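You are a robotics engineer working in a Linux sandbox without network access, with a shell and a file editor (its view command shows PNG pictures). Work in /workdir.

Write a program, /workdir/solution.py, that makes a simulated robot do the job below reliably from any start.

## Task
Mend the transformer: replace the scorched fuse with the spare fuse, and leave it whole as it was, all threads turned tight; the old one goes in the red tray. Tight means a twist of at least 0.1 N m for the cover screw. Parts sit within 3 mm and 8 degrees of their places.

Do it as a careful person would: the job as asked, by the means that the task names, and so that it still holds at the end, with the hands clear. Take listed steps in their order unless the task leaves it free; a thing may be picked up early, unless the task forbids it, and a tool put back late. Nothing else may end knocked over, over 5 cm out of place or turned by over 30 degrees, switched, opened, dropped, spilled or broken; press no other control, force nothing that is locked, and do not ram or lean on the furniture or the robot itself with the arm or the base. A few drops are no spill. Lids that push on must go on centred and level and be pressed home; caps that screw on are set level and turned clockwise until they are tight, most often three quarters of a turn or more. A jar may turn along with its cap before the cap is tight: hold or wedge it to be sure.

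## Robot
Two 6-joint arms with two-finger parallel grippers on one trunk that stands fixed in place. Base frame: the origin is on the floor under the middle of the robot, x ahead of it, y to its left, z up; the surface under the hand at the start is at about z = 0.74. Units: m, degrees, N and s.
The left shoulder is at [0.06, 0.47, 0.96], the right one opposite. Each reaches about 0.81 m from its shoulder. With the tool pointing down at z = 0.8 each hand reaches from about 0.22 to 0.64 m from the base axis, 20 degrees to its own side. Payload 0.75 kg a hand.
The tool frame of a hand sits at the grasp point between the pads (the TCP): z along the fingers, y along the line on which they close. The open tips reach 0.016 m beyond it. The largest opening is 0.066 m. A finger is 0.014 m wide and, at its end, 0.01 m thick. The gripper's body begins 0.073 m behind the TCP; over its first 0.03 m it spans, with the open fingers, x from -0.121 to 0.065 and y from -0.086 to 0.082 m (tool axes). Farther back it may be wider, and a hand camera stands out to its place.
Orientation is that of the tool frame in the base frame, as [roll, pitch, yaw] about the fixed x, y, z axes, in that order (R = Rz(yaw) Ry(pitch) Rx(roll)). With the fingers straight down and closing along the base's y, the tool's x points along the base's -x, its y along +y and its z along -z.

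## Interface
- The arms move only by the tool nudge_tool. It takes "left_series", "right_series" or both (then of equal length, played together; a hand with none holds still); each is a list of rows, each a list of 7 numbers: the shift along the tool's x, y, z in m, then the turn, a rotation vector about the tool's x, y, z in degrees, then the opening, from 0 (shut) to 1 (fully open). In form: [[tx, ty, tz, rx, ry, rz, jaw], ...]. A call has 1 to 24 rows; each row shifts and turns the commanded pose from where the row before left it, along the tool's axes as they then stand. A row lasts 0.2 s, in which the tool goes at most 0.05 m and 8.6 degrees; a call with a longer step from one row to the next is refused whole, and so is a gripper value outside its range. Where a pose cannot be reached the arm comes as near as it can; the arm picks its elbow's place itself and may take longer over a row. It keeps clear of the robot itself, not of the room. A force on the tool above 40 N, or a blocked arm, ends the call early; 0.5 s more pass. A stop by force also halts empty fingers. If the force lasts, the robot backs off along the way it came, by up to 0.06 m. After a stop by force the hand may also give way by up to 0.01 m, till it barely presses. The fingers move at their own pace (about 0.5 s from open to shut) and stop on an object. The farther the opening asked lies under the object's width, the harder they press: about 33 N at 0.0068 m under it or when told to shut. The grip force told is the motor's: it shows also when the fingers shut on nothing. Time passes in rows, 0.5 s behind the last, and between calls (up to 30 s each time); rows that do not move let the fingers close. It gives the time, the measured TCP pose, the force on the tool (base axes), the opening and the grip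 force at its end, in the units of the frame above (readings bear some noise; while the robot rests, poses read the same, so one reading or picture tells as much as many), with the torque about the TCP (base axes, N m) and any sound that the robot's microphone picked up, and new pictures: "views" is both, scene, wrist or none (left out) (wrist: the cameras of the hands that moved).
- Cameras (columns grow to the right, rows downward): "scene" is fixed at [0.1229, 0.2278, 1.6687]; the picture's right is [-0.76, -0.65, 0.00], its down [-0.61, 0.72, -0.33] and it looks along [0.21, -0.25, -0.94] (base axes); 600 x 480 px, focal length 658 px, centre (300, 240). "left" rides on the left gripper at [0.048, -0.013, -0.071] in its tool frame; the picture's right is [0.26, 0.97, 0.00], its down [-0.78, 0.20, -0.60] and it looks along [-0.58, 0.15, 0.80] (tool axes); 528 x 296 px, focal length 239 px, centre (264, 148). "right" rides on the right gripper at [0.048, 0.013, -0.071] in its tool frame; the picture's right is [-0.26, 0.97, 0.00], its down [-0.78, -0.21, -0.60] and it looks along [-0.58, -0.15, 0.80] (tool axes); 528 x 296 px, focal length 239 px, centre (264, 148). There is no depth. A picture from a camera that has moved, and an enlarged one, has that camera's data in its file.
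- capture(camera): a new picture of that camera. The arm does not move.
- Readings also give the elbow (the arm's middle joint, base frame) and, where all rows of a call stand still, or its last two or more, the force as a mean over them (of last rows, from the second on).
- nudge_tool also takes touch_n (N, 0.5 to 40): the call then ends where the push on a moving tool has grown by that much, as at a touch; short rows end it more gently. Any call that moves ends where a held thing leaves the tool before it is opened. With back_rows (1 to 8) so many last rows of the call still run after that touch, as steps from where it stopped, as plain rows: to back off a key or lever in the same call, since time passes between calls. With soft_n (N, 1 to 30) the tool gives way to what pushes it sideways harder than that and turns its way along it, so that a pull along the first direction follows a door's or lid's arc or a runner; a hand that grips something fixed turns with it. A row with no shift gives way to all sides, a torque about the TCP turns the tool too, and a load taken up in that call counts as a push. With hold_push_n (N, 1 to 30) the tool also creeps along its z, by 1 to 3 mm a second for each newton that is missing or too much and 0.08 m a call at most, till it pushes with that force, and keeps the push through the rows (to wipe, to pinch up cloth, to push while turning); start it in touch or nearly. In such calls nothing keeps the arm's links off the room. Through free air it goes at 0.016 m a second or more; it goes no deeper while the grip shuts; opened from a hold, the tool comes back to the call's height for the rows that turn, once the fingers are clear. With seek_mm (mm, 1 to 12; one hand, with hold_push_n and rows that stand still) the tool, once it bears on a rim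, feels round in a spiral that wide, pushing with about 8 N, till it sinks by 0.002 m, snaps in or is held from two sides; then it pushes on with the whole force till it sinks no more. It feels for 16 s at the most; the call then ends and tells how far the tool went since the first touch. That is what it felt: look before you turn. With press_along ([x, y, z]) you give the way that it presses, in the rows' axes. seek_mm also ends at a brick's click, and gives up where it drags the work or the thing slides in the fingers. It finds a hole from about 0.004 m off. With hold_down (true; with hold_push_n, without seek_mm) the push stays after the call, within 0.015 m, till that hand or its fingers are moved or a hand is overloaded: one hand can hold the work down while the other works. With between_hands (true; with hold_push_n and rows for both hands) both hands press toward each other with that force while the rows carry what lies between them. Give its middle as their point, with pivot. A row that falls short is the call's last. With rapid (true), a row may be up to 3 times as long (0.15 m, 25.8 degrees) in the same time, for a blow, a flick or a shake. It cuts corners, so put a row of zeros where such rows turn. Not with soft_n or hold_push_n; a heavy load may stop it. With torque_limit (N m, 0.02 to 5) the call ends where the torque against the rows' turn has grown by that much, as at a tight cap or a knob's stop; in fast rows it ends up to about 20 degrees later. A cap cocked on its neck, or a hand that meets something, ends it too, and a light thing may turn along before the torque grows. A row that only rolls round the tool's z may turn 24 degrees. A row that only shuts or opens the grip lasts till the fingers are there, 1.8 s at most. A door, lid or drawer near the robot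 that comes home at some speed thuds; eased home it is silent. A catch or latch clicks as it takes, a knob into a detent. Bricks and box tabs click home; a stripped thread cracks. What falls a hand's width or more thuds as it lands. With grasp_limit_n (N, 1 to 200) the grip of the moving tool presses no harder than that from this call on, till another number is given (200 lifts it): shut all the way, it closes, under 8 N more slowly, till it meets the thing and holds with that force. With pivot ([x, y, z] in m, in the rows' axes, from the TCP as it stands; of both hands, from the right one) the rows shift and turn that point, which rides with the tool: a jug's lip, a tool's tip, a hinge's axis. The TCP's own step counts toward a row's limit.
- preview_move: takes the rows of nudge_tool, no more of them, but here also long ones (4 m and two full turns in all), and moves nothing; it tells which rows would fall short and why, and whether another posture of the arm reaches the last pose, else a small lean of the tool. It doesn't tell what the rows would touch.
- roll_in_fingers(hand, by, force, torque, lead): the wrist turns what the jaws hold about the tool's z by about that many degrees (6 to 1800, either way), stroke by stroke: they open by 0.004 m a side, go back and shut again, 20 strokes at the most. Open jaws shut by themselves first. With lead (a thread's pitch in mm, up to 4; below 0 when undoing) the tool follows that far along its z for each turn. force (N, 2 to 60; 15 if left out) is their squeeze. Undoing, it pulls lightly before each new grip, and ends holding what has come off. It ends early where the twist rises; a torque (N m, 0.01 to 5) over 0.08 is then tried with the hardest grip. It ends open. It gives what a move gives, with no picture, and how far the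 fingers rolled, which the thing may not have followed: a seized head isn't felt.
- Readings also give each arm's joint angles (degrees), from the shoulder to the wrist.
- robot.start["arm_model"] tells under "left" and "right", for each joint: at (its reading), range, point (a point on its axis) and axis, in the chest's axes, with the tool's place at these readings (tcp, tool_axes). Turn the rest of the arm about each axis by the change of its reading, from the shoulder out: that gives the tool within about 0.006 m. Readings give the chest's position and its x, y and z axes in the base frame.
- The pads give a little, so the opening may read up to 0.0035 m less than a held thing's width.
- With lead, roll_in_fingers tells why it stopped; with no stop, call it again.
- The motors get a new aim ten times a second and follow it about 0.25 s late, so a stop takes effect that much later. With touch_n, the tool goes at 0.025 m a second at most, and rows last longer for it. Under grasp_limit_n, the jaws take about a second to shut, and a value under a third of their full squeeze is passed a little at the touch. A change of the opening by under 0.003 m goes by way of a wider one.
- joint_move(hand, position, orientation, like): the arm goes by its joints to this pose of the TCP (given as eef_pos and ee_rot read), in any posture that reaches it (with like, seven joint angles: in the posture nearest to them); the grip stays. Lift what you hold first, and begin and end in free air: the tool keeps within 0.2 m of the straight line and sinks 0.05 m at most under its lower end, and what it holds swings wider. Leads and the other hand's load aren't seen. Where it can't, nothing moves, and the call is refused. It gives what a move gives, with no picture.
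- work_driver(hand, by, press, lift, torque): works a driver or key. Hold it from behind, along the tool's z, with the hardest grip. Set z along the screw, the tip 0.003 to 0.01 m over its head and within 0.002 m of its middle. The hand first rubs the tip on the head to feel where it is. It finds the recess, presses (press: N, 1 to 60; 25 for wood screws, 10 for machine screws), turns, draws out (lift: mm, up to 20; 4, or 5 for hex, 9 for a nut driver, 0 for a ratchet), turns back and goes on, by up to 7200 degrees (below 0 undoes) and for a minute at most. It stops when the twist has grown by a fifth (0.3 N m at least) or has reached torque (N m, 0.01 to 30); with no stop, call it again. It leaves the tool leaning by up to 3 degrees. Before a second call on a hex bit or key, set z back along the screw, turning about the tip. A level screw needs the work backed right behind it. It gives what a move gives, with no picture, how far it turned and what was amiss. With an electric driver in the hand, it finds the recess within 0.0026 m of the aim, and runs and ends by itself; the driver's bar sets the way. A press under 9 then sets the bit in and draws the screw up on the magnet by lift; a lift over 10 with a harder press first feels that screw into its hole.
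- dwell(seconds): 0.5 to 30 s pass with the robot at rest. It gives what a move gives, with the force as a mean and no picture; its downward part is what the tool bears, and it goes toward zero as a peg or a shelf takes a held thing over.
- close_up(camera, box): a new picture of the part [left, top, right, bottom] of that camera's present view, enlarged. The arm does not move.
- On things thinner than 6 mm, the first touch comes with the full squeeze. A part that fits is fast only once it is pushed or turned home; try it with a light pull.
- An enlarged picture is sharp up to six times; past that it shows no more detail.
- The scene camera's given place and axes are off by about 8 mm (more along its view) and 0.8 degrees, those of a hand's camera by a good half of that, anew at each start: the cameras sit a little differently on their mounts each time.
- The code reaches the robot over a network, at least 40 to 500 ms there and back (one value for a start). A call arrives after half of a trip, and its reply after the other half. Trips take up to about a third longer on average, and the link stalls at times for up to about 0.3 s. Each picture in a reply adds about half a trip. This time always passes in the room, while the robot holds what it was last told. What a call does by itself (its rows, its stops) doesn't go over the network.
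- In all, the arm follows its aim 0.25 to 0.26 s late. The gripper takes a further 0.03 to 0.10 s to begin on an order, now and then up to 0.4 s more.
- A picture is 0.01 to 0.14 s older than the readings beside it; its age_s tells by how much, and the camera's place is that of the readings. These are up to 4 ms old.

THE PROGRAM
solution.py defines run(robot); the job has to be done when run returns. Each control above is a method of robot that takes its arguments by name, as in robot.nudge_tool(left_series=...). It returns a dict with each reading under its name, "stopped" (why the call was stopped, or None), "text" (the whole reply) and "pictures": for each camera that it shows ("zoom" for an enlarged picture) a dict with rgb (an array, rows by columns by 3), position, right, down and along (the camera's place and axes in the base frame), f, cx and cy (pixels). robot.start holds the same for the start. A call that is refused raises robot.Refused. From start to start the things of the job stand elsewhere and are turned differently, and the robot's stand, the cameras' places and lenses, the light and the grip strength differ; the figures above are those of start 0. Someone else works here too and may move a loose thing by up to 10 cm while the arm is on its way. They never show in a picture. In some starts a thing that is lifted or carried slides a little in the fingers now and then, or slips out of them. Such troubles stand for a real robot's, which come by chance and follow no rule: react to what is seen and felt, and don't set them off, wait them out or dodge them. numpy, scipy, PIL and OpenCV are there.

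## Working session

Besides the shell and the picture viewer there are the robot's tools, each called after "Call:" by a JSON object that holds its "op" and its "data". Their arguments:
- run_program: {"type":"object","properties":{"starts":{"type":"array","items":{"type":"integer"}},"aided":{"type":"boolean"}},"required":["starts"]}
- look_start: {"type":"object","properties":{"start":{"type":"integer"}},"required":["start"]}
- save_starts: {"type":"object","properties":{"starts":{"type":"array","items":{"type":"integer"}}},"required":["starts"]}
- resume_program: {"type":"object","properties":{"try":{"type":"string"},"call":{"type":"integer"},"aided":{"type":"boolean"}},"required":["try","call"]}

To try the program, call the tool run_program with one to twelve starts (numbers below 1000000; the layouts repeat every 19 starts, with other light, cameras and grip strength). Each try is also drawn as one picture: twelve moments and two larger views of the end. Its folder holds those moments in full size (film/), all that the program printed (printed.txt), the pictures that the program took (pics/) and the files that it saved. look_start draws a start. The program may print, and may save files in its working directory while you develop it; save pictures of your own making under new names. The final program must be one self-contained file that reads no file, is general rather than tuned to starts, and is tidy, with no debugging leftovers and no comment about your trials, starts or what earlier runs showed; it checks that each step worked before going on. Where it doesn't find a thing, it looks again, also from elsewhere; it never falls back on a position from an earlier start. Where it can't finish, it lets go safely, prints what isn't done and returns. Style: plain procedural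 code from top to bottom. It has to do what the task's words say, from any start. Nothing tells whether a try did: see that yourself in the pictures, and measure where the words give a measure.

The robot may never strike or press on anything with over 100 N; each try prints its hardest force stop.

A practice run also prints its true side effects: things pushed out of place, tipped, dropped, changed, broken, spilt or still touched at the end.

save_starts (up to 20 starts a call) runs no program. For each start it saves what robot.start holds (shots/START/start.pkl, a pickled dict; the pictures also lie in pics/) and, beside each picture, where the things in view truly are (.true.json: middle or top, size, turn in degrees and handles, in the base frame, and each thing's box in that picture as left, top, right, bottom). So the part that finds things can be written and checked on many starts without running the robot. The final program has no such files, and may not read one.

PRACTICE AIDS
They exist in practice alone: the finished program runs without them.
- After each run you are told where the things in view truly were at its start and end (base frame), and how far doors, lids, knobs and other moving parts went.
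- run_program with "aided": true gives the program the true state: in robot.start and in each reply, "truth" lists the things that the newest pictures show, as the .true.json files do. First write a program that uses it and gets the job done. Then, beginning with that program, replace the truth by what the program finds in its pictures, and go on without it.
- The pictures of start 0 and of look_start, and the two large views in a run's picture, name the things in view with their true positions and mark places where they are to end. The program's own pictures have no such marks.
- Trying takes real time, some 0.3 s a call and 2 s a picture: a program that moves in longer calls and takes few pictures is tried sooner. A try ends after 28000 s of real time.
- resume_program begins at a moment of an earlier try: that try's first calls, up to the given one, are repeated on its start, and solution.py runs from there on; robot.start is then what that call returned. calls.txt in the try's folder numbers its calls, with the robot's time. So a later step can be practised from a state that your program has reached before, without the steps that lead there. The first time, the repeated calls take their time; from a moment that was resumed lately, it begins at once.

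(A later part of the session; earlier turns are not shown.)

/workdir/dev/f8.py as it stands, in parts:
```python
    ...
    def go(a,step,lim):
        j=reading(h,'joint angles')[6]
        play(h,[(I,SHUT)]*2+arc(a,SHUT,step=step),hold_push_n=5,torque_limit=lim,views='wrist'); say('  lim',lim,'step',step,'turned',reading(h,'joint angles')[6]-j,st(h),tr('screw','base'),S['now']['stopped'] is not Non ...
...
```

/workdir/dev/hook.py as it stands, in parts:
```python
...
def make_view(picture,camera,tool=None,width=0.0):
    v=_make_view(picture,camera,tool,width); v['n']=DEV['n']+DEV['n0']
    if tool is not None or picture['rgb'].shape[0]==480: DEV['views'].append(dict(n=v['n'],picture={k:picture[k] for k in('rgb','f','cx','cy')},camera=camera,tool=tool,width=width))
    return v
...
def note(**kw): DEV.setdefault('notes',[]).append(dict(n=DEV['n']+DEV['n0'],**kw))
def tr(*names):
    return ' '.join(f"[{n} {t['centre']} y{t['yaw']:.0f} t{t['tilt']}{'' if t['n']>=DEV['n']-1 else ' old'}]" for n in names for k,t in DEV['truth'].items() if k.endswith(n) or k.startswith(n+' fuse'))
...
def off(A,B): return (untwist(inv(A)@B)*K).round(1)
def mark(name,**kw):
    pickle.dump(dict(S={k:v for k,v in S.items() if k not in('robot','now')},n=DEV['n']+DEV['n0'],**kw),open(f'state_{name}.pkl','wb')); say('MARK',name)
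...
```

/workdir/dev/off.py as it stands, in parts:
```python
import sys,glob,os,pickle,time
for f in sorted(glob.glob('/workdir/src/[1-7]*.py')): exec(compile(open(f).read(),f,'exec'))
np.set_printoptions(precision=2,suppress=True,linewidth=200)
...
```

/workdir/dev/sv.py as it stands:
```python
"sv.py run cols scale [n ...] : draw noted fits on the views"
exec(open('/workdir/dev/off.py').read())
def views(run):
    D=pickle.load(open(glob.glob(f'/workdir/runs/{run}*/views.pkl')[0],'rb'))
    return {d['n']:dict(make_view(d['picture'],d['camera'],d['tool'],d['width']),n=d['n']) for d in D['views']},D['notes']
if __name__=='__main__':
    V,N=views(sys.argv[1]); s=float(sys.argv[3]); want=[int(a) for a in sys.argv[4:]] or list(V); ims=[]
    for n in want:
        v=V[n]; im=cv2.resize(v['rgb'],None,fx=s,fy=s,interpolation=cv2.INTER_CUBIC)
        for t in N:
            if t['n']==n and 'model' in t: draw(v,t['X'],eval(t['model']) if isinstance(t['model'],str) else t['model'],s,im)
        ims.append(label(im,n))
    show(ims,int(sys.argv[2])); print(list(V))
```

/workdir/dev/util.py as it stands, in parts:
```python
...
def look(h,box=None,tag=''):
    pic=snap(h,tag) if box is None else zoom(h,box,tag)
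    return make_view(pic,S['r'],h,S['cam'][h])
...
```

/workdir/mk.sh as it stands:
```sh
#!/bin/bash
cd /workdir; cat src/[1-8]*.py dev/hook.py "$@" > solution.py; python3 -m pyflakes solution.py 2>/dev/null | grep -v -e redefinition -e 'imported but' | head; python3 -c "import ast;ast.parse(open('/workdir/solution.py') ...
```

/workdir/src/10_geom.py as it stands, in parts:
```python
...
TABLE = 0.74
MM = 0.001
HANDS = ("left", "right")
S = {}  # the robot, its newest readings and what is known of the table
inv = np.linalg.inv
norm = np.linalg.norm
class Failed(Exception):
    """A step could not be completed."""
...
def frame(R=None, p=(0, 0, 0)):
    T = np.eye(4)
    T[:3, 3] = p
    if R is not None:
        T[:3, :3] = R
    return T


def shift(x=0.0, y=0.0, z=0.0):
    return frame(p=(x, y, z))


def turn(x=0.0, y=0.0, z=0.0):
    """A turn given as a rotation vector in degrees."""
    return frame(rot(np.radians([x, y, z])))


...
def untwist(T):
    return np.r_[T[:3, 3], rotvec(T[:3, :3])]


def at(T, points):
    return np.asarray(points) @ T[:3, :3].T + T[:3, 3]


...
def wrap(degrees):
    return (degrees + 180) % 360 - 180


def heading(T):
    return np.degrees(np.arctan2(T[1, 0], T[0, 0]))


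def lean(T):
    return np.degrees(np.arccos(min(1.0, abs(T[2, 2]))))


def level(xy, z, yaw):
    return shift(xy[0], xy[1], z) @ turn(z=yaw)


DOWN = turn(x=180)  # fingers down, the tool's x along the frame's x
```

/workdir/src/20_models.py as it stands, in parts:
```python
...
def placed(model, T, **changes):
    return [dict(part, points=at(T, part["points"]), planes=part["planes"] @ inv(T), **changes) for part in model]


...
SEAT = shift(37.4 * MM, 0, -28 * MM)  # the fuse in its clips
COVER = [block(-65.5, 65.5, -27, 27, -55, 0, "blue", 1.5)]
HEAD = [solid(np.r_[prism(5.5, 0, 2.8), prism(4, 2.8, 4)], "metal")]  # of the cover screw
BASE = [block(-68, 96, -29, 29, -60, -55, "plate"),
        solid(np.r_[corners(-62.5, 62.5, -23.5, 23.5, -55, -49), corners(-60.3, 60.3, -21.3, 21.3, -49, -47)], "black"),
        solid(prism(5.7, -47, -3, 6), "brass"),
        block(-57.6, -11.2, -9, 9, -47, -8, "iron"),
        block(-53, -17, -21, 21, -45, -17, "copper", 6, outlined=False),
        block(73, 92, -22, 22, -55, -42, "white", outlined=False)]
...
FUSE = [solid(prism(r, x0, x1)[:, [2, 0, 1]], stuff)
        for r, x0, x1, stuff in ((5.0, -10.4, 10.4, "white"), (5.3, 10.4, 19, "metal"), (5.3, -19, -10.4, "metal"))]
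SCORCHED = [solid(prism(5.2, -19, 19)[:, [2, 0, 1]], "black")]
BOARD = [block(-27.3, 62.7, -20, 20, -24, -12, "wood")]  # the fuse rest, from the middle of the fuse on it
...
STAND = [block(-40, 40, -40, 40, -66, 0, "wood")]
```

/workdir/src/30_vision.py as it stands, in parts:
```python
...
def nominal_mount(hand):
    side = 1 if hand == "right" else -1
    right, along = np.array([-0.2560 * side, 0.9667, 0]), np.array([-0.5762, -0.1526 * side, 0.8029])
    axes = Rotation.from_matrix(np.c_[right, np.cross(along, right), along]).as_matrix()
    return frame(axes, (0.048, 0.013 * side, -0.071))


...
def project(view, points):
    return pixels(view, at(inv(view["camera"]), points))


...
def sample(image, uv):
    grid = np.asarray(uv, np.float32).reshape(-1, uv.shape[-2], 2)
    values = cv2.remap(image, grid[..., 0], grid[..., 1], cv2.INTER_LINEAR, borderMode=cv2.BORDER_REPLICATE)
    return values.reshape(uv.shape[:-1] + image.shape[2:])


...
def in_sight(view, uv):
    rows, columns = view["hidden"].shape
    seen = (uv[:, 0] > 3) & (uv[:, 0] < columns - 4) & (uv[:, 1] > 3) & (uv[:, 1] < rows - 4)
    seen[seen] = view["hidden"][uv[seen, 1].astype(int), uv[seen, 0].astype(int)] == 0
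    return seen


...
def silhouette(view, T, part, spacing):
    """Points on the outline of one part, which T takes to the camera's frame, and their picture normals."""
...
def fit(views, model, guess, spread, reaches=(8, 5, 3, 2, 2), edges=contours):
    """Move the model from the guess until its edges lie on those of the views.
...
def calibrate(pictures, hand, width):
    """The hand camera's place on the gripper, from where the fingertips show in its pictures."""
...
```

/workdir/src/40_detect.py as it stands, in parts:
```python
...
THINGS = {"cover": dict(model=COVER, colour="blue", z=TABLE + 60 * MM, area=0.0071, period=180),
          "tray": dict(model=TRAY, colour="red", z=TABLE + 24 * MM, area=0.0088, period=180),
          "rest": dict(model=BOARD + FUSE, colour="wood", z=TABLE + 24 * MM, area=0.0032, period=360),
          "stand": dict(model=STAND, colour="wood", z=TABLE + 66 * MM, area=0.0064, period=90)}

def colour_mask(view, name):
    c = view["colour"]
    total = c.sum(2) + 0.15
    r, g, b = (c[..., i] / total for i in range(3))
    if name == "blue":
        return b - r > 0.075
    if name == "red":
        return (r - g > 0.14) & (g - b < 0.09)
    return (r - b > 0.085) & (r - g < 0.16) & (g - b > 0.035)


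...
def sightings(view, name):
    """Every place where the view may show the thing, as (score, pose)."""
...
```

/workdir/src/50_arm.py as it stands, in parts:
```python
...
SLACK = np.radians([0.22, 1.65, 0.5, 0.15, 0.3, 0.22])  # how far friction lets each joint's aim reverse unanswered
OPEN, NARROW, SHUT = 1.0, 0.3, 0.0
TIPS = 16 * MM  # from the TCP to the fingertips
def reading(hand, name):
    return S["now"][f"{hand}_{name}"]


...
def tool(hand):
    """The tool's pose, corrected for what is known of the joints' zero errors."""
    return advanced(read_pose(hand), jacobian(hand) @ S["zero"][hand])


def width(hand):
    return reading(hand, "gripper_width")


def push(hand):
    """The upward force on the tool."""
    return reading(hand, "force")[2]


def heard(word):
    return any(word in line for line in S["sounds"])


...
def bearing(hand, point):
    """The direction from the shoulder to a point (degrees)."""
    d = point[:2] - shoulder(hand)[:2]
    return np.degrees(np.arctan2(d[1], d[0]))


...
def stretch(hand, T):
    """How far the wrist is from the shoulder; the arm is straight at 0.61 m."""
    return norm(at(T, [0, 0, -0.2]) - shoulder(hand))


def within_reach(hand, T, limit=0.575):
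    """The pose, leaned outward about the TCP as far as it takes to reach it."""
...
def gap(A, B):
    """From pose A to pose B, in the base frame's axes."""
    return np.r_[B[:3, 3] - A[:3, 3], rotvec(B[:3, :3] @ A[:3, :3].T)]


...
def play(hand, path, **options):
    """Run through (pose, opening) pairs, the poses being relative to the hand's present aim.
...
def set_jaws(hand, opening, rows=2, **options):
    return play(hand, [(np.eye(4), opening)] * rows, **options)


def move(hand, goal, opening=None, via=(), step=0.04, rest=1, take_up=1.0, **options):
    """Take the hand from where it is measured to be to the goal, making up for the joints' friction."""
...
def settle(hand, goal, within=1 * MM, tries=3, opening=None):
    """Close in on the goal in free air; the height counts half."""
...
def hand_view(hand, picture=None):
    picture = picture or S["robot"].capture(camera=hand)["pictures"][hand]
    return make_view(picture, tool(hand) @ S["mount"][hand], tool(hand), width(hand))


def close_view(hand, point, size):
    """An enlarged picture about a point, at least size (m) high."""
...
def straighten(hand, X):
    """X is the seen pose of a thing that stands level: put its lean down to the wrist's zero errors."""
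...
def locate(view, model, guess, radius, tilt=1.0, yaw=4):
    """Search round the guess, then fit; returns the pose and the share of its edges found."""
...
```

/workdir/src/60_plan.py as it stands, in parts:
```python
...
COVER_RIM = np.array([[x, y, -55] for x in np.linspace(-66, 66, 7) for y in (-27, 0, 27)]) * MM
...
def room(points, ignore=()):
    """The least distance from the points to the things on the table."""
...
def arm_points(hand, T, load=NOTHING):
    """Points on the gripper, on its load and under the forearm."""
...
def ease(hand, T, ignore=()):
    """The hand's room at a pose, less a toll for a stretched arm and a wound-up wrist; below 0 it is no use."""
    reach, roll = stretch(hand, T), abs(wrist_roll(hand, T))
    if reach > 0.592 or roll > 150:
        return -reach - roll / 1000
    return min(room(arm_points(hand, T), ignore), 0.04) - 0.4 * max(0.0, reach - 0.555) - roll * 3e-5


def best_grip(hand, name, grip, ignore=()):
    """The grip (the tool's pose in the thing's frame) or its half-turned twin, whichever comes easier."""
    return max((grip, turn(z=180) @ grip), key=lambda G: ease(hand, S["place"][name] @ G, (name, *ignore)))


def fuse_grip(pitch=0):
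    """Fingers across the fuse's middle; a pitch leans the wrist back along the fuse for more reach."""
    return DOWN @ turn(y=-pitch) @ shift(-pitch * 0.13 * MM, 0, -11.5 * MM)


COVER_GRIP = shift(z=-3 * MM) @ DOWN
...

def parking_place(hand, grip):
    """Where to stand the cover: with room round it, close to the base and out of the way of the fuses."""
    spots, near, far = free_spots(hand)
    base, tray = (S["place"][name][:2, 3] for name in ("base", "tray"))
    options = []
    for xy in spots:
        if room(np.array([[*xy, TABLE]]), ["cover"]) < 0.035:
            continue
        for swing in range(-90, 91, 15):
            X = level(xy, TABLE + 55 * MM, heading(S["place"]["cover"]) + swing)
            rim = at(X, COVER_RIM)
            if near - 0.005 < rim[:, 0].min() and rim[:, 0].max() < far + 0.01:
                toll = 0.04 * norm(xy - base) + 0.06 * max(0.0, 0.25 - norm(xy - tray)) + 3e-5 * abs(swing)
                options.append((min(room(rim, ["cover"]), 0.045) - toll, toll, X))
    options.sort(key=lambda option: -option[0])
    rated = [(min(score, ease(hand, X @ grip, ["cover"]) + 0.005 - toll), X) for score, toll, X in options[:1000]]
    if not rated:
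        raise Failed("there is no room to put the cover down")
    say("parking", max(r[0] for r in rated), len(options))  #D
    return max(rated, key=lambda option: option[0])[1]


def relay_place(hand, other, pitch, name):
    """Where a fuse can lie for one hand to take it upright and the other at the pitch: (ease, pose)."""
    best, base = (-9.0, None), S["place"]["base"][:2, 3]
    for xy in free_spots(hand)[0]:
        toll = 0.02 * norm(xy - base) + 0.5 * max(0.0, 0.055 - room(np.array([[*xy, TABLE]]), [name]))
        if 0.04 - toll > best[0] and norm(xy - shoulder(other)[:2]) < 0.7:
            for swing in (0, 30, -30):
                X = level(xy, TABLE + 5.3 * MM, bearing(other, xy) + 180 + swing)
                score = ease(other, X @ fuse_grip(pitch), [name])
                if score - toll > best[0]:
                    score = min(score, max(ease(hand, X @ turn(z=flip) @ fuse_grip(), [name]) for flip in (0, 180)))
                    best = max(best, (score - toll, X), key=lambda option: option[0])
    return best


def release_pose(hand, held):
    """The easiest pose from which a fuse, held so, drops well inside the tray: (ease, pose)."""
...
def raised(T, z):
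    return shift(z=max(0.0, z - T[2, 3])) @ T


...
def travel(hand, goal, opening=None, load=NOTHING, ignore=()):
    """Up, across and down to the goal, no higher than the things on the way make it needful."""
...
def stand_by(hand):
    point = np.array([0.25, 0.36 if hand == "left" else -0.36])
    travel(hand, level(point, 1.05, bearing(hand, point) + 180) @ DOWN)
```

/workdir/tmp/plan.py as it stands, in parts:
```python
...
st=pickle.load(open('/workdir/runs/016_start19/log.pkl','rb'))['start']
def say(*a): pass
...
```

View /workdir/tmp/v.png

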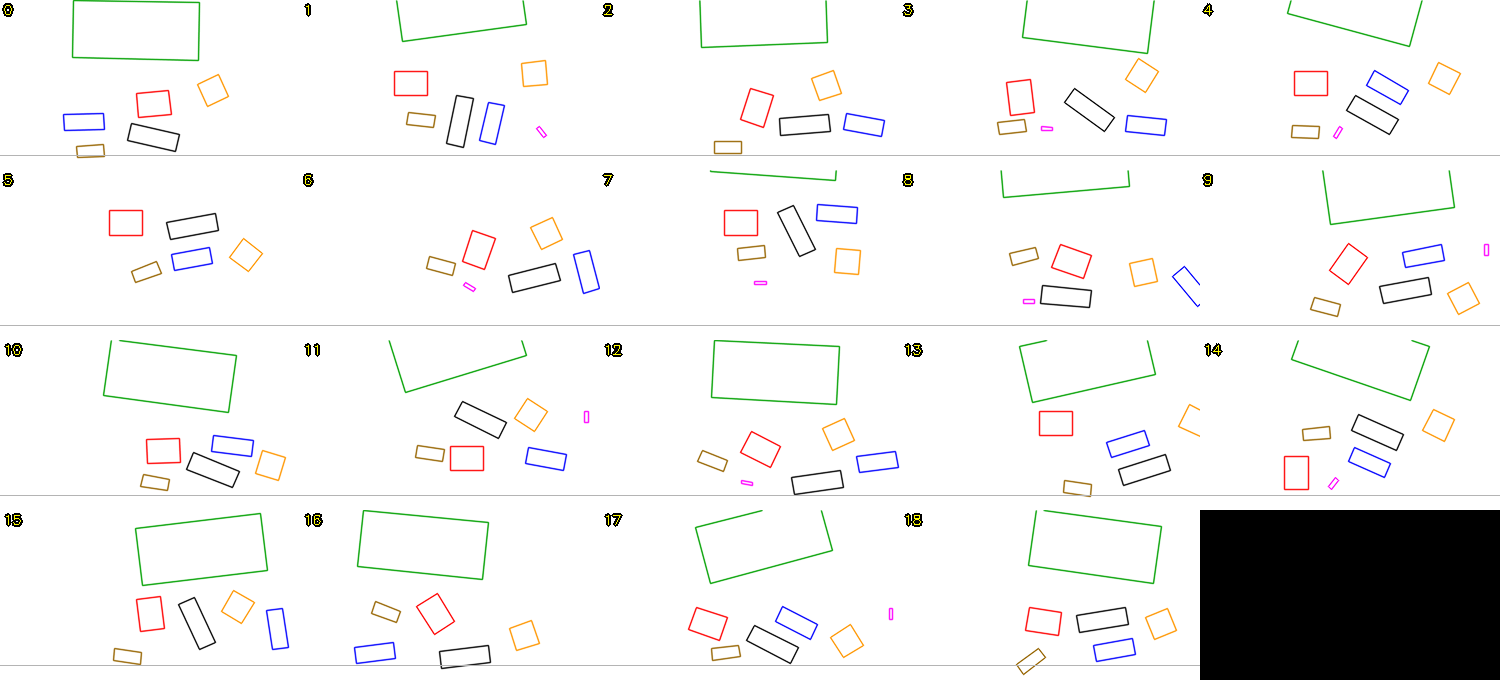

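```bash
cd /workdir && python3 - <<'E'
s=open('src/60_plan.py').read()
s=s.replace('''def parking_place(hand, grip):''','''def detour(xy):
    """A toll for a spot that is far from the base or behind the screwdriver."""
    base, stand = (S["place"][name][:2, 3] for name in ("base", "stand"))
    return 0.05 * norm(xy - base) + 0.15 * max(0.0, 0.15 - norm(np.linspace(base, xy, 8) - stand, axis=1).min())


def parking_place(hand, grip):''')
s=s.replace('''    base, tray = (S["place"][name][:2, 3] for name in ("base", "tray"))
    options = []''','''    tray, options = S["place"]["tray"][:2, 3], []''')
s=s.replace("toll = 0.04 * norm(xy - base) + 0.06","toll = detour(xy) + 0.06")
s=s.replace('''best, base = (-9.0, None), S["place"]["base"][:2, 3]''','''best = (-9.0, None)''')
s=s.replace("toll = 0.02 * norm(xy - base) + 0.5","toll = detour(xy) + 0.5")
open('src/60_plan.py','w').write(s)

s=open('src/40_detect.py').read()
s=s.replace('''          "stand": dict(model=STAND, colour="wood", z=TABLE + 66 * MM, area=0.0064, period=90)}''','''          "stand": dict(model=STAND, colour="wood", z=TABLE + 66 * MM, area=0.0064, period=90),
          "base": dict(model=BASE, colour="dark", z=TABLE + 60 * MM, area=0.005, period=360),
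          "spare": dict(model=FUSE, colour="white", z=TABLE + 5.3 * MM, area=0.0002, period=180),
          "scorched": dict(model=SCORCHED, colour="dark", z=TABLE + 5.3 * MM, area=0.0004, period=180)}''')
s=s.replace('''    if name == "blue":''','''    if name == "dark":
        return (total < 1.9) & (b - r < 0.04)
    if name == "white":
        return (c.min(2) > 1.25 * cv2.blur(c.mean(2), (61, 61))) & (abs(r - b) < 0.06)
    if name == "blue":''')
open('src/40_detect.py','w').write(s)
E
cat > src/65_look.py <<'E'
# ---------------------------------------------------------------- keeping track of the things

def scene_view():
    picture = S["robot"].capture(camera="scene")["pictures"]["scene"]
    axes = Rotation.from_matrix(np.c_[picture["right"], picture["down"], picture["along"]]).as_matrix()
    return make_view(picture, frame(axes, picture["position"]))


def holding(hand):
    return S["jaw"][hand] == SHUT and width(hand) > 4 * MM


def recognise(name, views):
    """Note where the views show the thing; False if they do not."""
    seen = [sighting for view in views for sighting in sightings(view, name)]
    score, X = max(seen, key=lambda s: s[0], default=(0.0, None))
    say("recognise", name, sorted((round(s[0], 2) for s in seen), reverse=True)[:6], X if X is None else X[:3, 3])  #D
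    if score < 0.5:
        return False
    note(model=THINGS[name]["model"], X=X)  #D
    middle = np.mean([Y[:3, 3] for s, Y in seen if s > 0.7 * score and norm(Y[:2, 3] - X[:2, 3]) < 0.06], 0)
    yaw, period = heading(X), THINGS[name]["period"]
    if name in S["place"]:
        yaw += period * round((heading(S["place"][name]) - yaw) / period)
    S["place"][name] = level(middle[:2], middle[2], yaw)
    return True


def survey(names):
    """Look the table over with every free hand and the fixed camera until all these things are found."""
    hands = [hand for hand in HANDS if not holding(hand)]
    for x, z, pitch, ys in ((0.3, 1.08, 22, (-0.12, 0.15, 0.3)), (0.36, 1.02, 30, (0.0, 0.2, 0.4))):
        for hand in HANDS:
            stand_by(hand)
        views = [scene_view()]
        for hand in hands:
            shots = []
            for y in ys[::-1]:
                pose = shift(x, abs(y) if hand == "left" else -abs(y), z) @ turn(y=pitch) @ turn(z=180) @ DOWN
                travel(hand, within_reach(hand, pose), OPEN)
                shots.append((S["robot"].capture(camera=hand)["pictures"][hand], tool(hand)))
            if hand not in S["mount"]:
                pictures = [S["robot"].start["pictures"][hand]] + [picture for picture, _ in shots]
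                S["mount"][hand], share = calibrate(pictures, hand, width(hand))
                say("mount", hand, share, off(nominal_mount(hand), S["mount"][hand]))  #D
            views += [make_view(picture, T @ S["mount"][hand], T, width(hand)) for picture, T in shots]
            stand_by(hand)
        names = [name for name in names if not recognise(name, views)]
        if not names:
            return
    raise Failed("cannot find the " + " or the ".join(names))


def approach(hand, name, grip):
    """Bring the open hand over the thing, following it if it has been moved."""
    for _ in range(4):
        before = S["place"][name]
        travel(hand, within_reach(hand, shift(z=0.1) @ before @ grip @ shift(x=0.04)), OPEN)
        if not recognise(name, [hand_view(hand)]):
            survey([name])
        elif norm(S["place"][name][:2, 3] - before[:2, 3]) < 0.05:
            return
    raise Failed(f"cannot get a good look at the {name}")


def pinpoint(hand, name, model, radius, view=None, square_up=False):
    """Fix the pose of a thing from close by. With square_up it also serves as a level for the wrist."""
    X, share = locate(view or hand_view(hand), model, S["place"][name], radius, 3.0 if square_up else 0.5)
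    if share < 0.5:
        raise Failed(f"the {name} is not where it was")
    S["place"][name] = straighten(hand, X) if square_up else level(X[:2, 3], X[2, 3], heading(X))
    return S["place"][name]


def head_edges(view, X, model):
    points, normals = silhouette(view, inv(view["camera"]) @ X, model[0], 3.0)
    seen = in_sight(view, project(view, at(X, points)))
    return points[seen], normals[seen], np.tile([1, 0], (seen.sum(), 1))


def screw_state(hand):
    """How far the screw's head stands above the cover, and the angle of its cross (0 to 90 degrees)."""
    cover = S["place"]["cover"]
    view = close_view(hand, at(cover, [0, 0, 5 * MM]), 0.032)
    spread = [0.4 * MM, 0.4 * MM, 4 * MM, 0.1, 0.1, 0.1]
    X, share = max((fit([view], HEAD, cover @ shift(z=z * MM), spread, (4, 3, 2, 2), head_edges) for z in (0, 3, 6, 9)),
                   key=lambda f: f[1])
    angles = np.radians(np.arange(0, 360, 5))
    ring = np.array([[[r * np.cos(a), r * np.sin(a), 4 * MM] for a in angles] for r in np.array([1.8, 2.2, 2.6]) * MM])
    waves = [(sample(view["traits"], project(view, at(X, ring + [x, y, 0])))[..., 1] * np.exp(4j * angles)).mean()
             for x in np.linspace(-0.8, 0.8, 5) * MM for y in np.linspace(-0.8, 0.8, 5) * MM]
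    rise, cross = (inv(cover) @ X)[2, 3], np.degrees(np.angle(-max(waves, key=abs))) / 4 % 90
    say("screw", share, "rise", rise * 1e3, "cross", cross, (cross + heading(cover)) % 90, tr("screw")); note(model=HEAD, X=X)  #D
    if share < 0.4:
        raise Failed("the cover screw is not to be seen")
    return rise, cross


E
cat > src/70_screw.py <<'E'
# ---------------------------------------------------------------- the cover screw

STILL = np.eye(4)


def over_screw(hand, roll, height=0.0):
    """The fingertips at this height above the cover, round the screw, with the wrist at this angle."""
    point = S["place"]["cover"][:3, 3]
    return level(point[:2], point[2] + TIPS + height, 180 + bearing(hand, point) - roll) @ DOWN


def stroke_range(hand):
    """The wrist angles between which the gripper swings clear of the screwdriver."""
    rolls = np.arange(-160, 161, 10)
    space = np.array([min(0.045, room(arm_points(hand, over_screw(hand, r)), ["cover", "base"])) for r in rolls])
    options = [(space[i:i + n + 1].min() + 1e-3 * n - 2e-5 * abs(rolls[i] + 5 * n), rolls[i], rolls[i + n])
               for n in (24, 18, 12) for i in range(len(rolls) - n)]
    say("stroke range", max(options))  #D
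    return max(options)[1:]


def spin(degrees, opening, step=22, start=STILL):
    n = int(np.ceil(abs(degrees) / step))
    return [(start @ turn(z=degrees * k / n), opening) for k in range(1, n + 1)]


def come_to_screw(hand, end):
    """Bring the hand over the screw, with the wrist at that end of its range; returns the range."""
    approach(hand, "cover", inv(S["place"]["cover"]) @ over_screw(hand, stroke_range(hand)[end]))
    rolls = stroke_range(hand)
    travel(hand, over_screw(hand, rolls[end], 0.045), OPEN)
    pinpoint(hand, "cover", COVER, 0.012, square_up=True)
    move(hand, over_screw(hand, rolls[end], 0.02), AJAR)
    pinpoint(hand, "cover", COVER, 0.004, square_up=True)
    return rolls


def grip_head(hand, roll, rise):
    """Lower the fingertips round the head to just above the cover and shut them; False if they miss."""
    goal = over_screw(hand, roll, 0.5 * MM + max(0.0, rise - MM) / 2)
    settle(hand, shift(z=9 * MM) @ goal, 2 * MM, 2, AJAR)
    for k in range(4):
        move(hand, goal, AJAR, step=0.01, take_up=1.0 if k == 0 else 0.5)
        miss = -gap(tool(hand), goal)
        say("land", off(goal, tool(hand))[:3], st(hand))  #D
        if norm(miss[:2]) < 2.5 * MM and (miss[2] < 0.8 * MM or push(hand) > 9):
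            break
    if norm(miss[:2]) > 4 * MM or miss[2] > 2 * MM:
        return False
    play(hand, [(STILL, 0.3), (STILL, 0.2), (STILL, SHUT)])
    return 7.5 * MM < width(hand) < 12 * MM


def stroke(hand, roll, degrees, rise, step=22, **options):
    """Turn the screw once by the wrist, let go, wind back and look.
    Returns how far the fingers turned with the head between them, and whether the twist stopped them."""
    gripped = grip_head(hand, roll, rise)
    before, stopped = reading(hand, "joint angles")[6], None
    if gripped:
        stopped = play(hand, [(STILL, SHUT)] * 2 + spin(degrees, SHUT, step), hold_push_n=5, **options)
    turned = reading(hand, "joint angles")[6] - before
    held = gripped and width(hand) > 7.5 * MM
    say("stroke", gripped, turned, st(hand), tr("screw", "base"))  #D
    eased, lifted = shift(z=-0.5 * MM * max(0.0, push(hand))), shift(z=-0.025)
    play(hand, [(eased, S["jaw"][hand]), (eased, AJAR), (eased, AJAR), (lifted, AJAR)] + spin(-turned, AJAR, start=lifted))
    S["slack"][hand][1] = -SLACK[1] / 2
    pinpoint(hand, "cover", COVER, 0.005)
    return abs(turned) * held, held and "torque" in (stopped or "")


def loosen_screw(hand):
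    """Undo the screw until it is out of its thread; it stays standing in the cover's hole."""
    low, high = come_to_screw(hand, 1)
    rise, beyond = screw_state(hand)[0], 0
    for _ in range(6000 // (high - low)):
        turned, _ = stroke(hand, high, low - high, rise)
        rise = screw_state(hand)[0]
        beyond = beyond + turned if rise > 4.6 * MM else 0
        if beyond > 900:
            return
    raise Failed("the cover screw does not come loose")


def tighten_screw(hand):
    """Run the screw in until its head is down, a twist beyond the one asked for is felt and it turns no more."""
    low, high = come_to_screw(hand, 0)
    (rise, cross), felt = screw_state(hand), False
    for _ in range(30):
        if rise > 1.3 * MM:
            stroke(hand, low, high - low, rise)
            rise, cross = screw_state(hand)
        elif not felt:
            felt = stroke(hand, low, 120, 0.0, step=5.5, torque_limit=0.13)[1]
            rise, cross = screw_state(hand)
        else:
            turned, before = stroke(hand, low, 45, 0.0, step=4)[0], cross
            rise, cross = screw_state(hand)
            followed = abs(wrap(4 * (before - cross))) / 4
            say("followed", followed)  #D
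            if turned > 35 and followed < 12:
                return
            felt = followed < 35
    raise Failed("the cover screw does not get tight")


E
cat > src/75_cover.py <<'E'
# ---------------------------------------------------------------- the cover

def rise_by(hand, height, opening=None):
    """Straight up, as far as the arm allows."""
    move(hand, within_reach(hand, shift(z=height) @ tool(hand), 0.594), opening, step=0.015)


def check_grip(hand, name, least):
    if width(hand) < least:
        S["lost"].add(name)
        raise Failed(f"the {name} slipped out of the fingers")


def cover_in_hand(hand, held):
    """The cover's pose in the tool's frame, starting from the one it had."""
    check_grip(hand, "cover", 0.048)
    X, share = fit([hand_view(hand)], COVER, tool(hand) @ held, [5 * MM, 0.5 * MM, 3 * MM, 1, 4, 1.5])
    say("cover in hand", share, off(tool(hand) @ held, X), st(hand), tr("cover")); note(model=COVER, X=X)  #D
    return inv(tool(hand)) @ X if share > 0.5 else held


def take_cover(hand):
    """Grip the cover across its middle and lift it clear; returns its pose in the tool's frame."""
    grip = best_grip(hand, "cover", COVER_GRIP, ["base"])
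    approach(hand, "cover", grip)
    grip = best_grip(hand, "cover", COVER_GRIP, ["base"])
    travel(hand, S["place"]["cover"] @ shift(z=0.05) @ grip, OPEN)
    X = pinpoint(hand, "cover", COVER, 0.012, square_up=True)
    settle(hand, X @ shift(z=0.028) @ grip, 1.5 * MM)
    X = pinpoint(hand, "cover", COVER, 0.004)
    move(hand, X @ grip, step=0.012)
    X = pinpoint(hand, "cover", COVER, 0.004)
    play(hand, [(STILL, 0.85), (STILL, SHUT)])
    held = cover_in_hand(hand, inv(tool(hand)) @ X)
    say("took cover", off(inv(grip), held))  #D
    rise_by(hand, 0.03)
    rise_by(hand, 0.037)
    return cover_in_hand(hand, held)


def set_cover(hand, held, X, ignore):
    """Carry the cover to the pose X, lower it until it bears and let go."""
    travel(hand, X @ shift(z=0.075) @ inv(held), load=at(held, COVER_RIM), ignore=ignore)
    held = cover_in_hand(hand, held)
    settle(hand, X @ shift(z=0.064) @ inv(held), 1.5 * MM)
    for z in (0.04, 0.018, 0.011, 0.003):
        move(hand, X @ shift(z=z) @ inv(held), step=0.012)
        say("lower", off(X, tool(hand) @ held), st(hand))  #D
        check_grip(hand, "cover", 0.048)
        if push(hand) > 14:
            break
    if (inv(X) @ tool(hand) @ held)[2, 3] > 0.012:
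        rise_by(hand, 0.06)
        return False
    play(hand, [(STILL, SHUT)] * 6, hold_push_n=3)
    say("bears", off(X, tool(hand) @ held), st(hand))  #D
    S["place"]["cover"] = X
    play(hand, [(STILL, 0.85), (STILL, OPEN)])
    rise_by(hand, 0.045)
    return True


def open_transformer(hand):
    """Lift the cover, with the loose screw in it, and stand it on the table."""
    held = take_cover(hand)
    for _ in range(3):
        spot = parking_place(hand, inv(held))
        spot[2, 3] = S["place"]["base"][2, 3] - 5 * MM
        if set_cover(hand, held, spot, ["cover"]):
            pinpoint(hand, "cover", COVER, 0.012)
            say("parked", tr("cover", "base", "screw"))  #D
            return
    raise Failed("the cover cannot be put down")


def close_transformer(hand):
    """Put the cover back; it is home when it sits level at its old height with the screw standing in the post."""
    held = take_cover(hand)
    if not set_cover(hand, held, S["place"]["base"], ["cover"]):
        set_cover(hand, held, parking_place(hand, inv(held)), ["cover"])
        raise Failed("the cover does not go down over the base")
    X, share = locate(hand_view(hand), COVER, S["place"]["base"], 0.012, tilt=3)
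    error = untwist(inv(S["place"]["base"]) @ X)
    pinpoint(hand, "cover", COVER, 0.012)
    say("closed", error * K, tr("cover", "base", "screw"))  #D
    if abs(error[2]) > 3 * MM or norm(error[3:5]) > np.radians(3) or screw_state(hand)[0] < 3 * MM:
        raise Failed("the cover does not sit right")


E
cat > src/80_fuse.py <<'E'
# ---------------------------------------------------------------- the fuses

HOLDER = placed(BASE, inv(SEAT))  # the base, seen from the fuse's place in it


def seat_grip(hand):
    """The tool's pose at the clips, in the base's frame."""
    return max((SEAT @ turn(z=flip) @ fuse_grip() for flip in (0, 180)),
               key=lambda G: ease(hand, S["place"]["base"] @ G, ["base", "scorched", "spare"]))


def find_base(hand):
    """Fix the pose of the open base; it shows which end of the transformer is which."""
    travel(hand, S["place"]["base"] @ shift(z=0.075) @ seat_grip(hand), OPEN)
    view = hand_view(hand)
    fits = [(*locate(view, BASE, S["place"]["base"] @ turn(z=flip), 0.02, tilt=2), flip) for flip in (0, 180)]
    X, share, flip = max(fits, key=lambda f: f[1])
    if share < 0.45:
        survey(["base"])
        approach(hand, "base", seat_grip(hand))
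    else:
        S["place"].update(base=X, cover=S["place"]["cover"] @ turn(z=flip))
    travel(hand, S["place"]["base"] @ shift(z=0.05) @ seat_grip(hand), OPEN)
    pinpoint(hand, "base", BASE, 0.008, square_up=True)
    pinpoint(hand, "base", BASE, 0.003)
    say("base", S["place"]["base"][:3, 3], heading(S["place"]["base"]), tr("base"))  #D


def close_on_fuse(hand, name, model, grip, opening):
    """Come down on the fuse, checking by eye where it lies between the fingers, and shut them.
    Returns its pose in the tool's frame."""
    travel(hand, shift(z=0.035) @ S["place"][name] @ grip, opening)
    X = pinpoint(hand, name, model, 0.015)
    settle(hand, shift(z=0.012) @ X @ grip, 1.5 * MM)
    X = pinpoint(hand, name, model, 0.004)
    for k in range(4):
        move(hand, X @ grip, step=0.012, take_up=1.0 if k == 0 else 0.6)
        X = pinpoint(hand, name, model, 0.002, close_view(hand, X[:3, 3], 0.06))
        miss = (inv(X @ grip) @ tool(hand))[:3, 3]
        say("at fuse", miss * 1e3, st(hand))  #D
        if abs(miss[0]) < 1.5 * MM and abs(miss[1]) < 3 * MM and miss[2] > -1.5 * MM:
            break
    play(hand, [(STILL, 0.22), (STILL, SHUT)])
    if not 7 * MM < width(hand) < 11.5 * MM:
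        set_jaws(hand, opening)
        rise_by(hand, 0.04)
        raise Failed(f"the fingers missed the {name} fuse")
    return shift(-miss[0], 0, -miss[2]) @ inv(grip) @ turn(z=0 if grip[0, 0] > 0 else 180)


def take_fuse(hand, name, pitch=0):
    """Pick up a fuse from its rest or from the table; returns its pose in the tool's frame."""
    model = THINGS[name]["model"]
    if name == "spare" and S["on rest"]:
        approach(hand, "rest", best_grip(hand, "rest", fuse_grip(pitch), ["spare"]))
        travel(hand, shift(z=0.05) @ S["place"]["rest"] @ best_grip(hand, "rest", fuse_grip(pitch), ["spare"]))
        S["place"]["spare"] = pinpoint(hand, "rest", BOARD + FUSE, 0.012, square_up=True)
        model = FUSE + placed(BOARD, STILL, outlined=False)
    else:
        approach(hand, name, best_grip(hand, name, fuse_grip(pitch)))
    held = close_on_fuse(hand, name, model, best_grip(hand, name, fuse_grip(pitch), ["rest"]), 0.45)
    S["ground"] = S["place"][name][2, 3] - (24 * MM if name == "spare" and S["on rest"] else 5.3 * MM)
    S["on rest"] &= name != "spare"
    close_view(hand, at(tool(hand) @ held, [0, 0, 0]), 0.06); note(held=held)  #D
    rise_by(hand, 0.04)
    check_grip(hand, name, 7 * MM)
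    return held


def lay_fuse(hand, name, held, X):
    """Lay the fuse on the table at the pose X."""
    X = max((X @ turn(z=flip) for flip in (0, 180)), key=lambda Y: ease(hand, Y @ inv(held), [name]))
    X[2, 3] = S["ground"] + 5.3 * MM
    travel(hand, shift(z=0.04) @ X @ inv(held), ignore=[name])
    check_grip(hand, name, 7 * MM)
    settle(hand, shift(z=0.018) @ X @ inv(held), 2 * MM)
    move(hand, shift(z=0.004) @ X @ inv(held), step=0.01)
    play(hand, [(STILL, SHUT)] * 5, hold_push_n=2, press_along=list(tool(hand)[2, :3] * -1))
    say("laid", off(X, tool(hand) @ held), st(hand))  #D
    S["place"][name] = X
    play(hand, [(STILL, 0.2), (STILL, NARROW), (STILL, AJAR)])
    rise_by(hand, 0.05)


def pull_old_fuse(hand):
    find_base(hand)
    S["place"]["scorched"] = S["place"]["base"] @ SEAT
    grip = inv(SEAT) @ seat_grip(hand) @ shift(z=-MM)
    held = close_on_fuse(hand, "scorched", SCORCHED + HOLDER, grip, AJAR)
    for _ in range(6):
        rise_by(hand, 0.007)
        hand_view(hand); say("pull", st(hand), tr("scorched", "base"))  #D
        if heard("pop"):
            break
    rise_by(hand, 0.035)
    check_grip(hand, "scorched", 7 * MM)
    S["ground"] = S["place"]["base"][2, 3] - 60 * MM
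    return held


def drop_in_tray(hand, held):
    """Let the old fuse go just over the tray's floor; False if this hand cannot get there."""
    for _ in range(3):
        score, T = release_pose(hand, held)
        say("release", score, lean(T))  #D
        if score < 0:
            return False
        before = S["place"]["tray"]
        travel(hand, within_reach(hand, shift(z=0.08) @ T, 0.588), ignore=["scorched"])
        check_grip(hand, "scorched", 7 * MM)
        if not recognise("tray", [hand_view(hand)]):
            survey(["tray"])
        elif norm(S["place"]["tray"][:2, 3] - before[:2, 3]) < 0.04:
            break
    score, T = release_pose(hand, held)
    if score < 0:
        return False
    move(hand, shift(z=0.025) @ T)
    move(hand, T, step=0.012)
    say("over tray", off(T, tool(hand)), tr("tray"))  #D
    check_grip(hand, "scorched", 7 * MM)
    set_jaws(hand, NARROW, 3)
    S["place"].pop("scorched")
    rise_by(hand, 0.08)
    hand_view(hand); say("binned", tr("scorched", "tray"))  #D
    return True


def bin_old_fuse(hand):
    held = pull_old_fuse(hand)
    if not drop_in_tray(hand, held):
        other = HANDS[hand == "left"]
        _, spot, pitch = max(((*relay_place(hand, other, p, "scorched"), p) for p in (0, 10, 20)),
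                             key=lambda option: option[0] - 4e-4 * option[2])
        lay_fuse(hand, "scorched", held, spot)
        stand_by(hand)
        if not drop_in_tray(other, take_fuse(other, "scorched", pitch)):
            raise Failed("the tray is out of reach")
        stand_by(other)


def bring_spare(hand):
    """If the hand cannot take the spare upright where it lies, move it to where it can."""
    def ease_at_spare(carrier, pitch):
        grip = best_grip(carrier, "spare", fuse_grip(pitch), ["rest"])
        return ease(carrier, S["place"]["spare"] @ grip, ["spare", "rest"])

    if ease_at_spare(hand, 0) > 0.005:
        return
    options = []
    for carrier in HANDS:
        for pitch in (0, 10, 20, 30):
            if ease_at_spare(carrier, pitch) > 0:
                score, spot = relay_place(hand, carrier, pitch, "spare")
                options.append((min(score, ease_at_spare(carrier, pitch)) - 6e-4 * pitch, carrier, pitch, spot))
    score, carrier, pitch, spot = max(options, key=lambda option: option[0], default=(-1, None, None, None))
    say("relay", score, carrier, pitch, spot)  #D
    if score < -0.03:
        raise Failed("the spare fuse is out of reach")
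    if carrier != hand:
        stand_by(hand)
    lay_fuse(carrier, "spare", take_fuse(carrier, "spare", pitch), spot)
    if carrier != hand:
        stand_by(carrier)


def press_in(hand, held):
    """Set one end of the fuse in its clip, slide it up to the stop, level it and press until it snaps."""
    side, grip = (1 if held[0, 3] > 0 else -1), seat_grip(hand)
    middle = shift(*held[:3, 3])

    def aim(height):
        seat = S["place"]["base"] @ grip @ shift(z=11.5 * MM)
        return seat @ shift(3 * MM * side, 0, -height) @ turn(y=8 * side) @ inv(middle)

    travel(hand, aim(0.045), ignore=["spare"])
    check_grip(hand, "spare", 7 * MM)
    pinpoint(hand, "base", BASE, 0.012)
    settle(hand, aim(0.028))
    pinpoint(hand, "base", BASE, 0.004)
    settle(hand, aim(0.011))
    pinpoint(hand, "base", BASE, 0.002)
    close_view(hand, at(tool(hand) @ held, [0, 0, 0]), 0.06); note(held=held)  #D
    say("above", off(aim(0.011), tool(hand)), st(hand), tr("spare", "base"))  #D
    slide = [(shift(-k * MM * side), SHUT) for k in range(1, 15)]
    tip_down = [(middle @ turn(y=-2 * min(k, 4) * side) @ inv(middle), SHUT) for k in range(1, 10)]
    snapped = False
    for path, force in (([(STILL, SHUT)] * 10, 8), ([(STILL, SHUT)] * 3 + slide, 2), (tip_down, 8), ([(STILL, SHUT)] * 8, 20)):
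        play(hand, path, hold_push_n=force)
        snapped |= heard("snap")
        hand_view(hand); say("press", force, off(aim(0) @ middle, tool(hand) @ middle), st(hand), tr("spare", "base"))  #D
    play(hand, [(STILL, SHUT)] * 8, hold_push_n=1)
    return snapped


def fit_spare(hand):
    bring_spare(hand)
    find_base(hand)
    held = take_fuse(hand, "spare")
    if not press_in(hand, held):
        rise_by(hand, 0.05)
        check_grip(hand, "spare", 7 * MM)
        lay_fuse(hand, "spare", held, relay_place(hand, hand, 0, "spare")[1])
        raise Failed("the spare fuse did not snap in")
    set_jaws(hand, NARROW)
    S["place"].pop("spare")
    rise_by(hand, 0.04)
    set_jaws(hand, OPEN)
    seat = pinpoint(hand, "base", BASE, 0.01) @ SEAT
    view = close_view(hand, seat[:3, 3], 0.06)
    X, share = fit([view], FUSE + placed(HOLDER, STILL, outlined=False), seat, [2 * MM] * 3 + [0.1, 5, 5])
    say("seated", share, off(seat, X), tr("spare", "base")); note(model=FUSE, X=X)  #D
    find_base(hand)


E
cat > src/90_run.py <<'E'
# ---------------------------------------------------------------- the job

def begin(robot):
    start = robot.start
    S.clear()
    S.update(robot=robot, now=start, model=start["arm_model"], place={}, mount={}, sounds=[], lost=set())
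    S["lens"] = {hand: {key: start["pictures"][hand][key] for key in ("f", "cx", "cy")} for hand in HANDS}
    S["jaw"] = {hand: OPEN for hand in HANDS}
    S["slack"] = {hand: np.zeros(6) for hand in HANDS}
    S["zero"] = {hand: np.zeros(6) for hand in HANDS}
    S["on rest"] = True


def working_hand():
    """Of the hands that reach the transformer with ease, the one nearer to the spare."""
    reach = {hand: stretch(hand, S["place"]["cover"] @ DOWN) for hand in HANDS}
    able = [hand for hand in HANDS if reach[hand] < 0.535] or [min(HANDS, key=reach.get)]
    return min(able, key=lambda hand: stretch(hand, S["place"]["spare"] @ DOWN))


def run(robot):
    begin(robot)
    for hand in HANDS:
        move(hand, within_reach(hand, raised(tool(hand), 1.05)))
    survey(["cover", "tray", "rest", "stand"])
    S["place"].update(base=S["place"]["cover"], spare=S["place"]["rest"])
    hand = working_hand()
    say("hand", hand)  #D
    for step in (loosen_screw, open_transformer, bin_old_fuse, fit_spare, close_transformer, tighten_screw):
        mark(step.__name__, hand=hand)  #D
        step(hand)
        if step is loosen_screw:
            S["place"]["base"] = S["place"]["cover"]
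    rise_by(hand, 0.04)
    stand_by(hand)
E
sed -i 's/^OPEN, NARROW, SHUT = 1.0, 0.3, 0.0/OPEN, AJAR, NARROW, SHUT = 1.0, 0.4, 0.3, 0.0/' src/50_arm.py
cat > dev/main.py <<'E'
_run=run
@spied
def run(robot):
    import traceback
    try: _run(robot)
    except Exception as e:
        say('EXC',traceback.format_exc()[-700:]); print('EXC',repr(e))
E
sed -i 's#cat src/\[1-8\]\*.py#cat src/[1-9]*.py#' mk.sh; sed -i "s#src/\[1-7\]\*.py#src/[1-8]*.py#" dev/off.py
./mk.sh dev/main.py; OMP_NUM_THREADS=1 python3 tmp/plan.py | cut -c1-130
```

```text
0 l stretch 0.511 ease 39 park room 49 ease 39 | tray 38 lean 7 | spare 34 4s
1 r stretch 0.501 ease 38 park room 49 ease 38 | tray 15 lean 42 | spare -655 relay r p20 27 26 12s
2 r stretch 0.386 ease 39 park room 59 ease 39 | tray 40 lean 0 | spare 27 3s
3 r stretch 0.460 ease 40 park room 43 ease 38 | tray 32 lean 28 | spare -685 relay l p0 28 26 8s
4 r stretch 0.495 ease 40 park room 48 ease 39 | tray 14 lean 40 | spare -689 relay l p0 39 23 13s
5 r stretch 0.579 ease 28 park room 44 ease 38 | tray 10 lean 45 | spare 26 7s
6 r stretch 0.358 ease 38 park room 62 ease 40 | tray 40 lean 0 | spare -638 relay r p10 27 30 10s
7 r stretch 0.567 ease 35 park room 46 ease 38 | tray 19 lean 33 | spare -657 relay l p10 35 28 15s
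8 r stretch 0.492 ease 39 park room 51 ease 39 | tray 40 lean 0 | spare -727 relay l p0 39 -5 12s
9 r stretch 0.392 ease 38 park room 45 ease 38 | tray 38 lean 11 | spare -609 relay l p10 39 27 20s
10 r stretch 0.358 ease 39 park room 27 ease 38 | tray 40 lean 0 | spare 40 2s
11 r stretch 0.551 ease 39 park room 51 ease 38 | tray 40 lean 0 | spare -640 relay r p10 26 12 13s
12 r stretch 0.317 ease 39 park room 52 ease 37 | tray 40 lean 0 | spare -666 relay l p0 38 28 8s
13 r stretch 0.278 ease 38 park room 44 ease 38 | tray 38 lean 12 | spare 40 7s
14 r stretch 0.528 ease 39 park room 47 ease 40 | tray 33 lean 37 | spare -726 relay l p10 39 23 12s
15 r stretch 0.434 ease 30 park room 53 ease 40 | tray 39 lean 4 | spare 27 5s
16 l stretch 0.534 ease 40 park room 54 ease 39 | tray 40 lean 0 | spare 38 6s
17 r stretch 0.463 ease 40 park room 43 ease 40 | tray 30 lean 32 | spare -620 relay r p10 25 9 19s
18 r stretch 0.424 ease 38 park room 49 ease 39 | tray 39 lean 6 | spare 34 3s
```

```bash
cd /workdir && python3 - <<'E'
s=open('src/65_look.py').read()
s=s.replace("((0.3, 1.08, 22, (-0.12, 0.15, 0.3)), (0.36, 1.02, 30, (0.0, 0.2, 0.4)))","((0.3, 1.08, 22, (0.32, 0.12)), (0.36, 1.02, 30, (0.42, 0.2)))")
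s=s.replace("for y in ys[::-1]:","for y in ys:").replace('abs(y) if hand == "left" else -abs(y)','y if hand == "left" else -y')
open('src/65_look.py','w').write(s)
E
./mk.sh dev/main.py
cat > dev/lg.sh <<'E'
#!/bin/bash
# lg.sh run [grep pattern]
f=$(ls -d /workdir/runs/$1*/ | head -1)out.txt
grep -E "${2:-.}" $f | sed -E 's/ t0\]/]/g; s/ +/ /g; s/\[ /[/g; s/ \]/]/g; s/np.(float|int)64//g; s/STOPPED stopped in row/STOP/; s/; the commanded pose is now the measured one//; s/\(the readings are from after the stop\)//; s/([ \[-])0\./\1./g' | cut -c1-${3:-200}
E
chmod +x dev/lg.sh
```

```text
(no output)
```

Call:
{"op": "run_program", "data": {"starts": [4], "aided": true}}

```text
start 4: the program ran to its end; ended at 74 s after 45 calls; force stops 0; side effects: none; picture: runs/027_start4/film.png
truly, at the start (base frame, m): transformer base middle [0.333, -0.075, 0.768], turned -119.0 degrees; blue transformer cover middle [0.34, -0.063, 0.772], turned -119.0 degrees; spare fuse middle [0.277, 0.166, 0.764], turned -92.0 degrees; cover screw middle [0.34, -0.063, 0.796], turned -119.0 degrees; red tray top [0.44, 0.13, 0.744], turned -90.0 degrees; wooden fuse rest middle [0.277, 0.148, 0.751], turned -92.0 degrees; orange screwdriver middle [0.452, -0.318, 0.85], turned -123.0 degrees; red tray middle [0.44, 0.13, 0.752], turned -90.0 degrees; wooden tool stand middle [0.455, -0.314, 0.773], turned -117.0 degrees
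truly, at the end (base frame, m): transformer base middle [0.33, -0.077, 0.768], turned -119.0 degrees; blue transformer cover middle [0.337, -0.065, 0.772], turned -120.0 degrees; spare fuse middle [0.277, 0.166, 0.764], turned -92.0 degrees; cover screw middle [0.337, -0.065, 0.798], turned -133.0 degrees; red tray top [0.44, 0.13, 0.744], turned -90.0 degrees; wooden fuse rest middle [0.277, 0.148, 0.751], turned -92.0 degrees; red tray middle [0.44, 0.13, 0.752], turned -90.0 degrees; wooden tool stand middle [0.455, -0.314, 0.773], turned -117.0 degrees; transformer leaflet middle [0.71, -0.021, 0.873], turned -105.0 degrees
EXC Failed('the cover screw is not to be seen')
```

```bash
cd /workdir && dev/lg.sh 027 | head -50; python3 dev/sv.py 027 3 0.8 $(dev/lg.sh 027 ' screw ' | awk '/cross/{print $1}')
```

```text
2 t2 travel left [.25 .36 1.05] z 1.05 room .025
3 t4 travel right [.25 -.36 1.05] z 1.05 room .025
5 t7 travel left [.3 .32 1.08] z 1.049 room .025
7 t9 travel left [.3 .12 1.08] z 1.077 room .025
9 t12 mount left .987 [-5.3 3.9 -11.6 . -. -.2]
9 t12 travel left [.25 .36 1.05] z 1.05 room .025
10 t15 travel right [.3 -.32 1.08] z 1.054 room .025
12 t17 travel right [.3 -.12 1.08] z 1.077 room .025
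14 t20 mount right 1.0 [-. -1. 3.3 . -. .4]
14 t20 travel right [.25 -.36 1.05] z 1.05 room .025
15 t23 recognise cover [(0.74), (0.68), (0.59), (0.29), (0.19), (0.18)] [.33 -.04 .8]
15 t23 recognise tray [(0.97), (0.78)] [.45 .14 .76]
15 t23 recognise rest [(0.94), (0.85), (0.62), (0.1), (0.09), (0.09)] [.29 .18 .77]
15 t23 recognise stand [(0.82), (0.78), (0.43), (0.24), (0.21), (0.18)] [.45 -.29 .8]
15 t23 hand right
15 t23 MARK loosen_screw
15 t23 stroke range ((0.069), (-120), (120))
15 t23 travel right [.33 -.01 .92] z .918 room .025
17 t34 recognise cover [(0.85)] [.33 -.05 .8]
17 t34 stroke range ((0.069), (-120), (120))
17 t34 travel right [.33 -.05 .86] z .86 room .025
19 t36 locate .877 [-2.4 -2.4 1.4 1.1 -2.9 -.7]
21 t37 locate .86 [.9 -.8 -.2 .6 . .1]
22 t37 screw .602 rise -.514 cross 87.902 60.504 [screw [.34, -.063, .796] y-119]
25 t41 land [.7 1.6 -1.2] F=[.6, 1.0, 3.3] Tz=0.02 w=25.9 
26 t42 land [-.4 -.1 -.6] F=[-1.0, -1.9, 1.5] Tz=-.06 w=25.7 
28 t46 stroke True -239.5 F=[-2.4, -2.0, 6.9] Tz=-.03 w=9.4 [screw [.339, -.063, .797] y115] [base [.332, -.076, .768] y-119]
30 t50 locate .802 [-2.2 .8 .3 -.3 . -.1]
31 t50 screw .532 rise 1.157 cross 42.707 15.165 [screw [.339, -.063, .797] y115]
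33 t53 land [.3 1.6 .] F=[3.1, 1.8, 11.0] Tz=0.02 w=27.1 
35 t58 stroke True -239.5 F=[-.8, -.1, 8.0] Tz=0.07 w=9.7 [screw [.338, -.064, .797] y-11] [base [.331, -.076, .768] y-119]
37 t62 locate .891 [-.9 .2 -.6 -.2 -.2 .1]
38 t62 screw .5 rise 2.247 cross 29.707 2.287 [screw [.338, -.064, .797] y-11]
40 t65 land [.6 -.1 -.7] F=[.2, -1.5, 3.5] Tz=-.05 w=26.8 
42 t70 stroke True -239.5 F=[-.1, -.8, 8.1] Tz=-.02 w=9.7 [screw [.337, -.065, .798] y-133] [base [.33, -.077, .768] y-119]
44 t73 locate .802 [-1. 1.7 .6 -.2 . -.4]
45 t73 screw .111 rise .284 cross 82.156 54.342 [screw [.337, -.065, .798] y-133]
45 t73 EXC Traceback (most recent call last):
 File "solution.py", line 1361, in run
 try: _run(robot)
 ~~~~^^^^^^^
 File "solution.py", line 1313, in run
 step(hand)
 ~~~~^^^^^^
 File "solution.py", line 950, in loosen_screw
 rise = screw_state(hand)[0]
 ~~~~~~~~~~~^^^^^^
 File "solution.py", line 870, in screw_state
 raise Failed("the cover screw is not to be seen")
<run_path>.Failed: the cover screw is not to be seen
[5, 9, 14, 17, 19, 21, 22, 30, 31, 37, 38, 44, 45]
```

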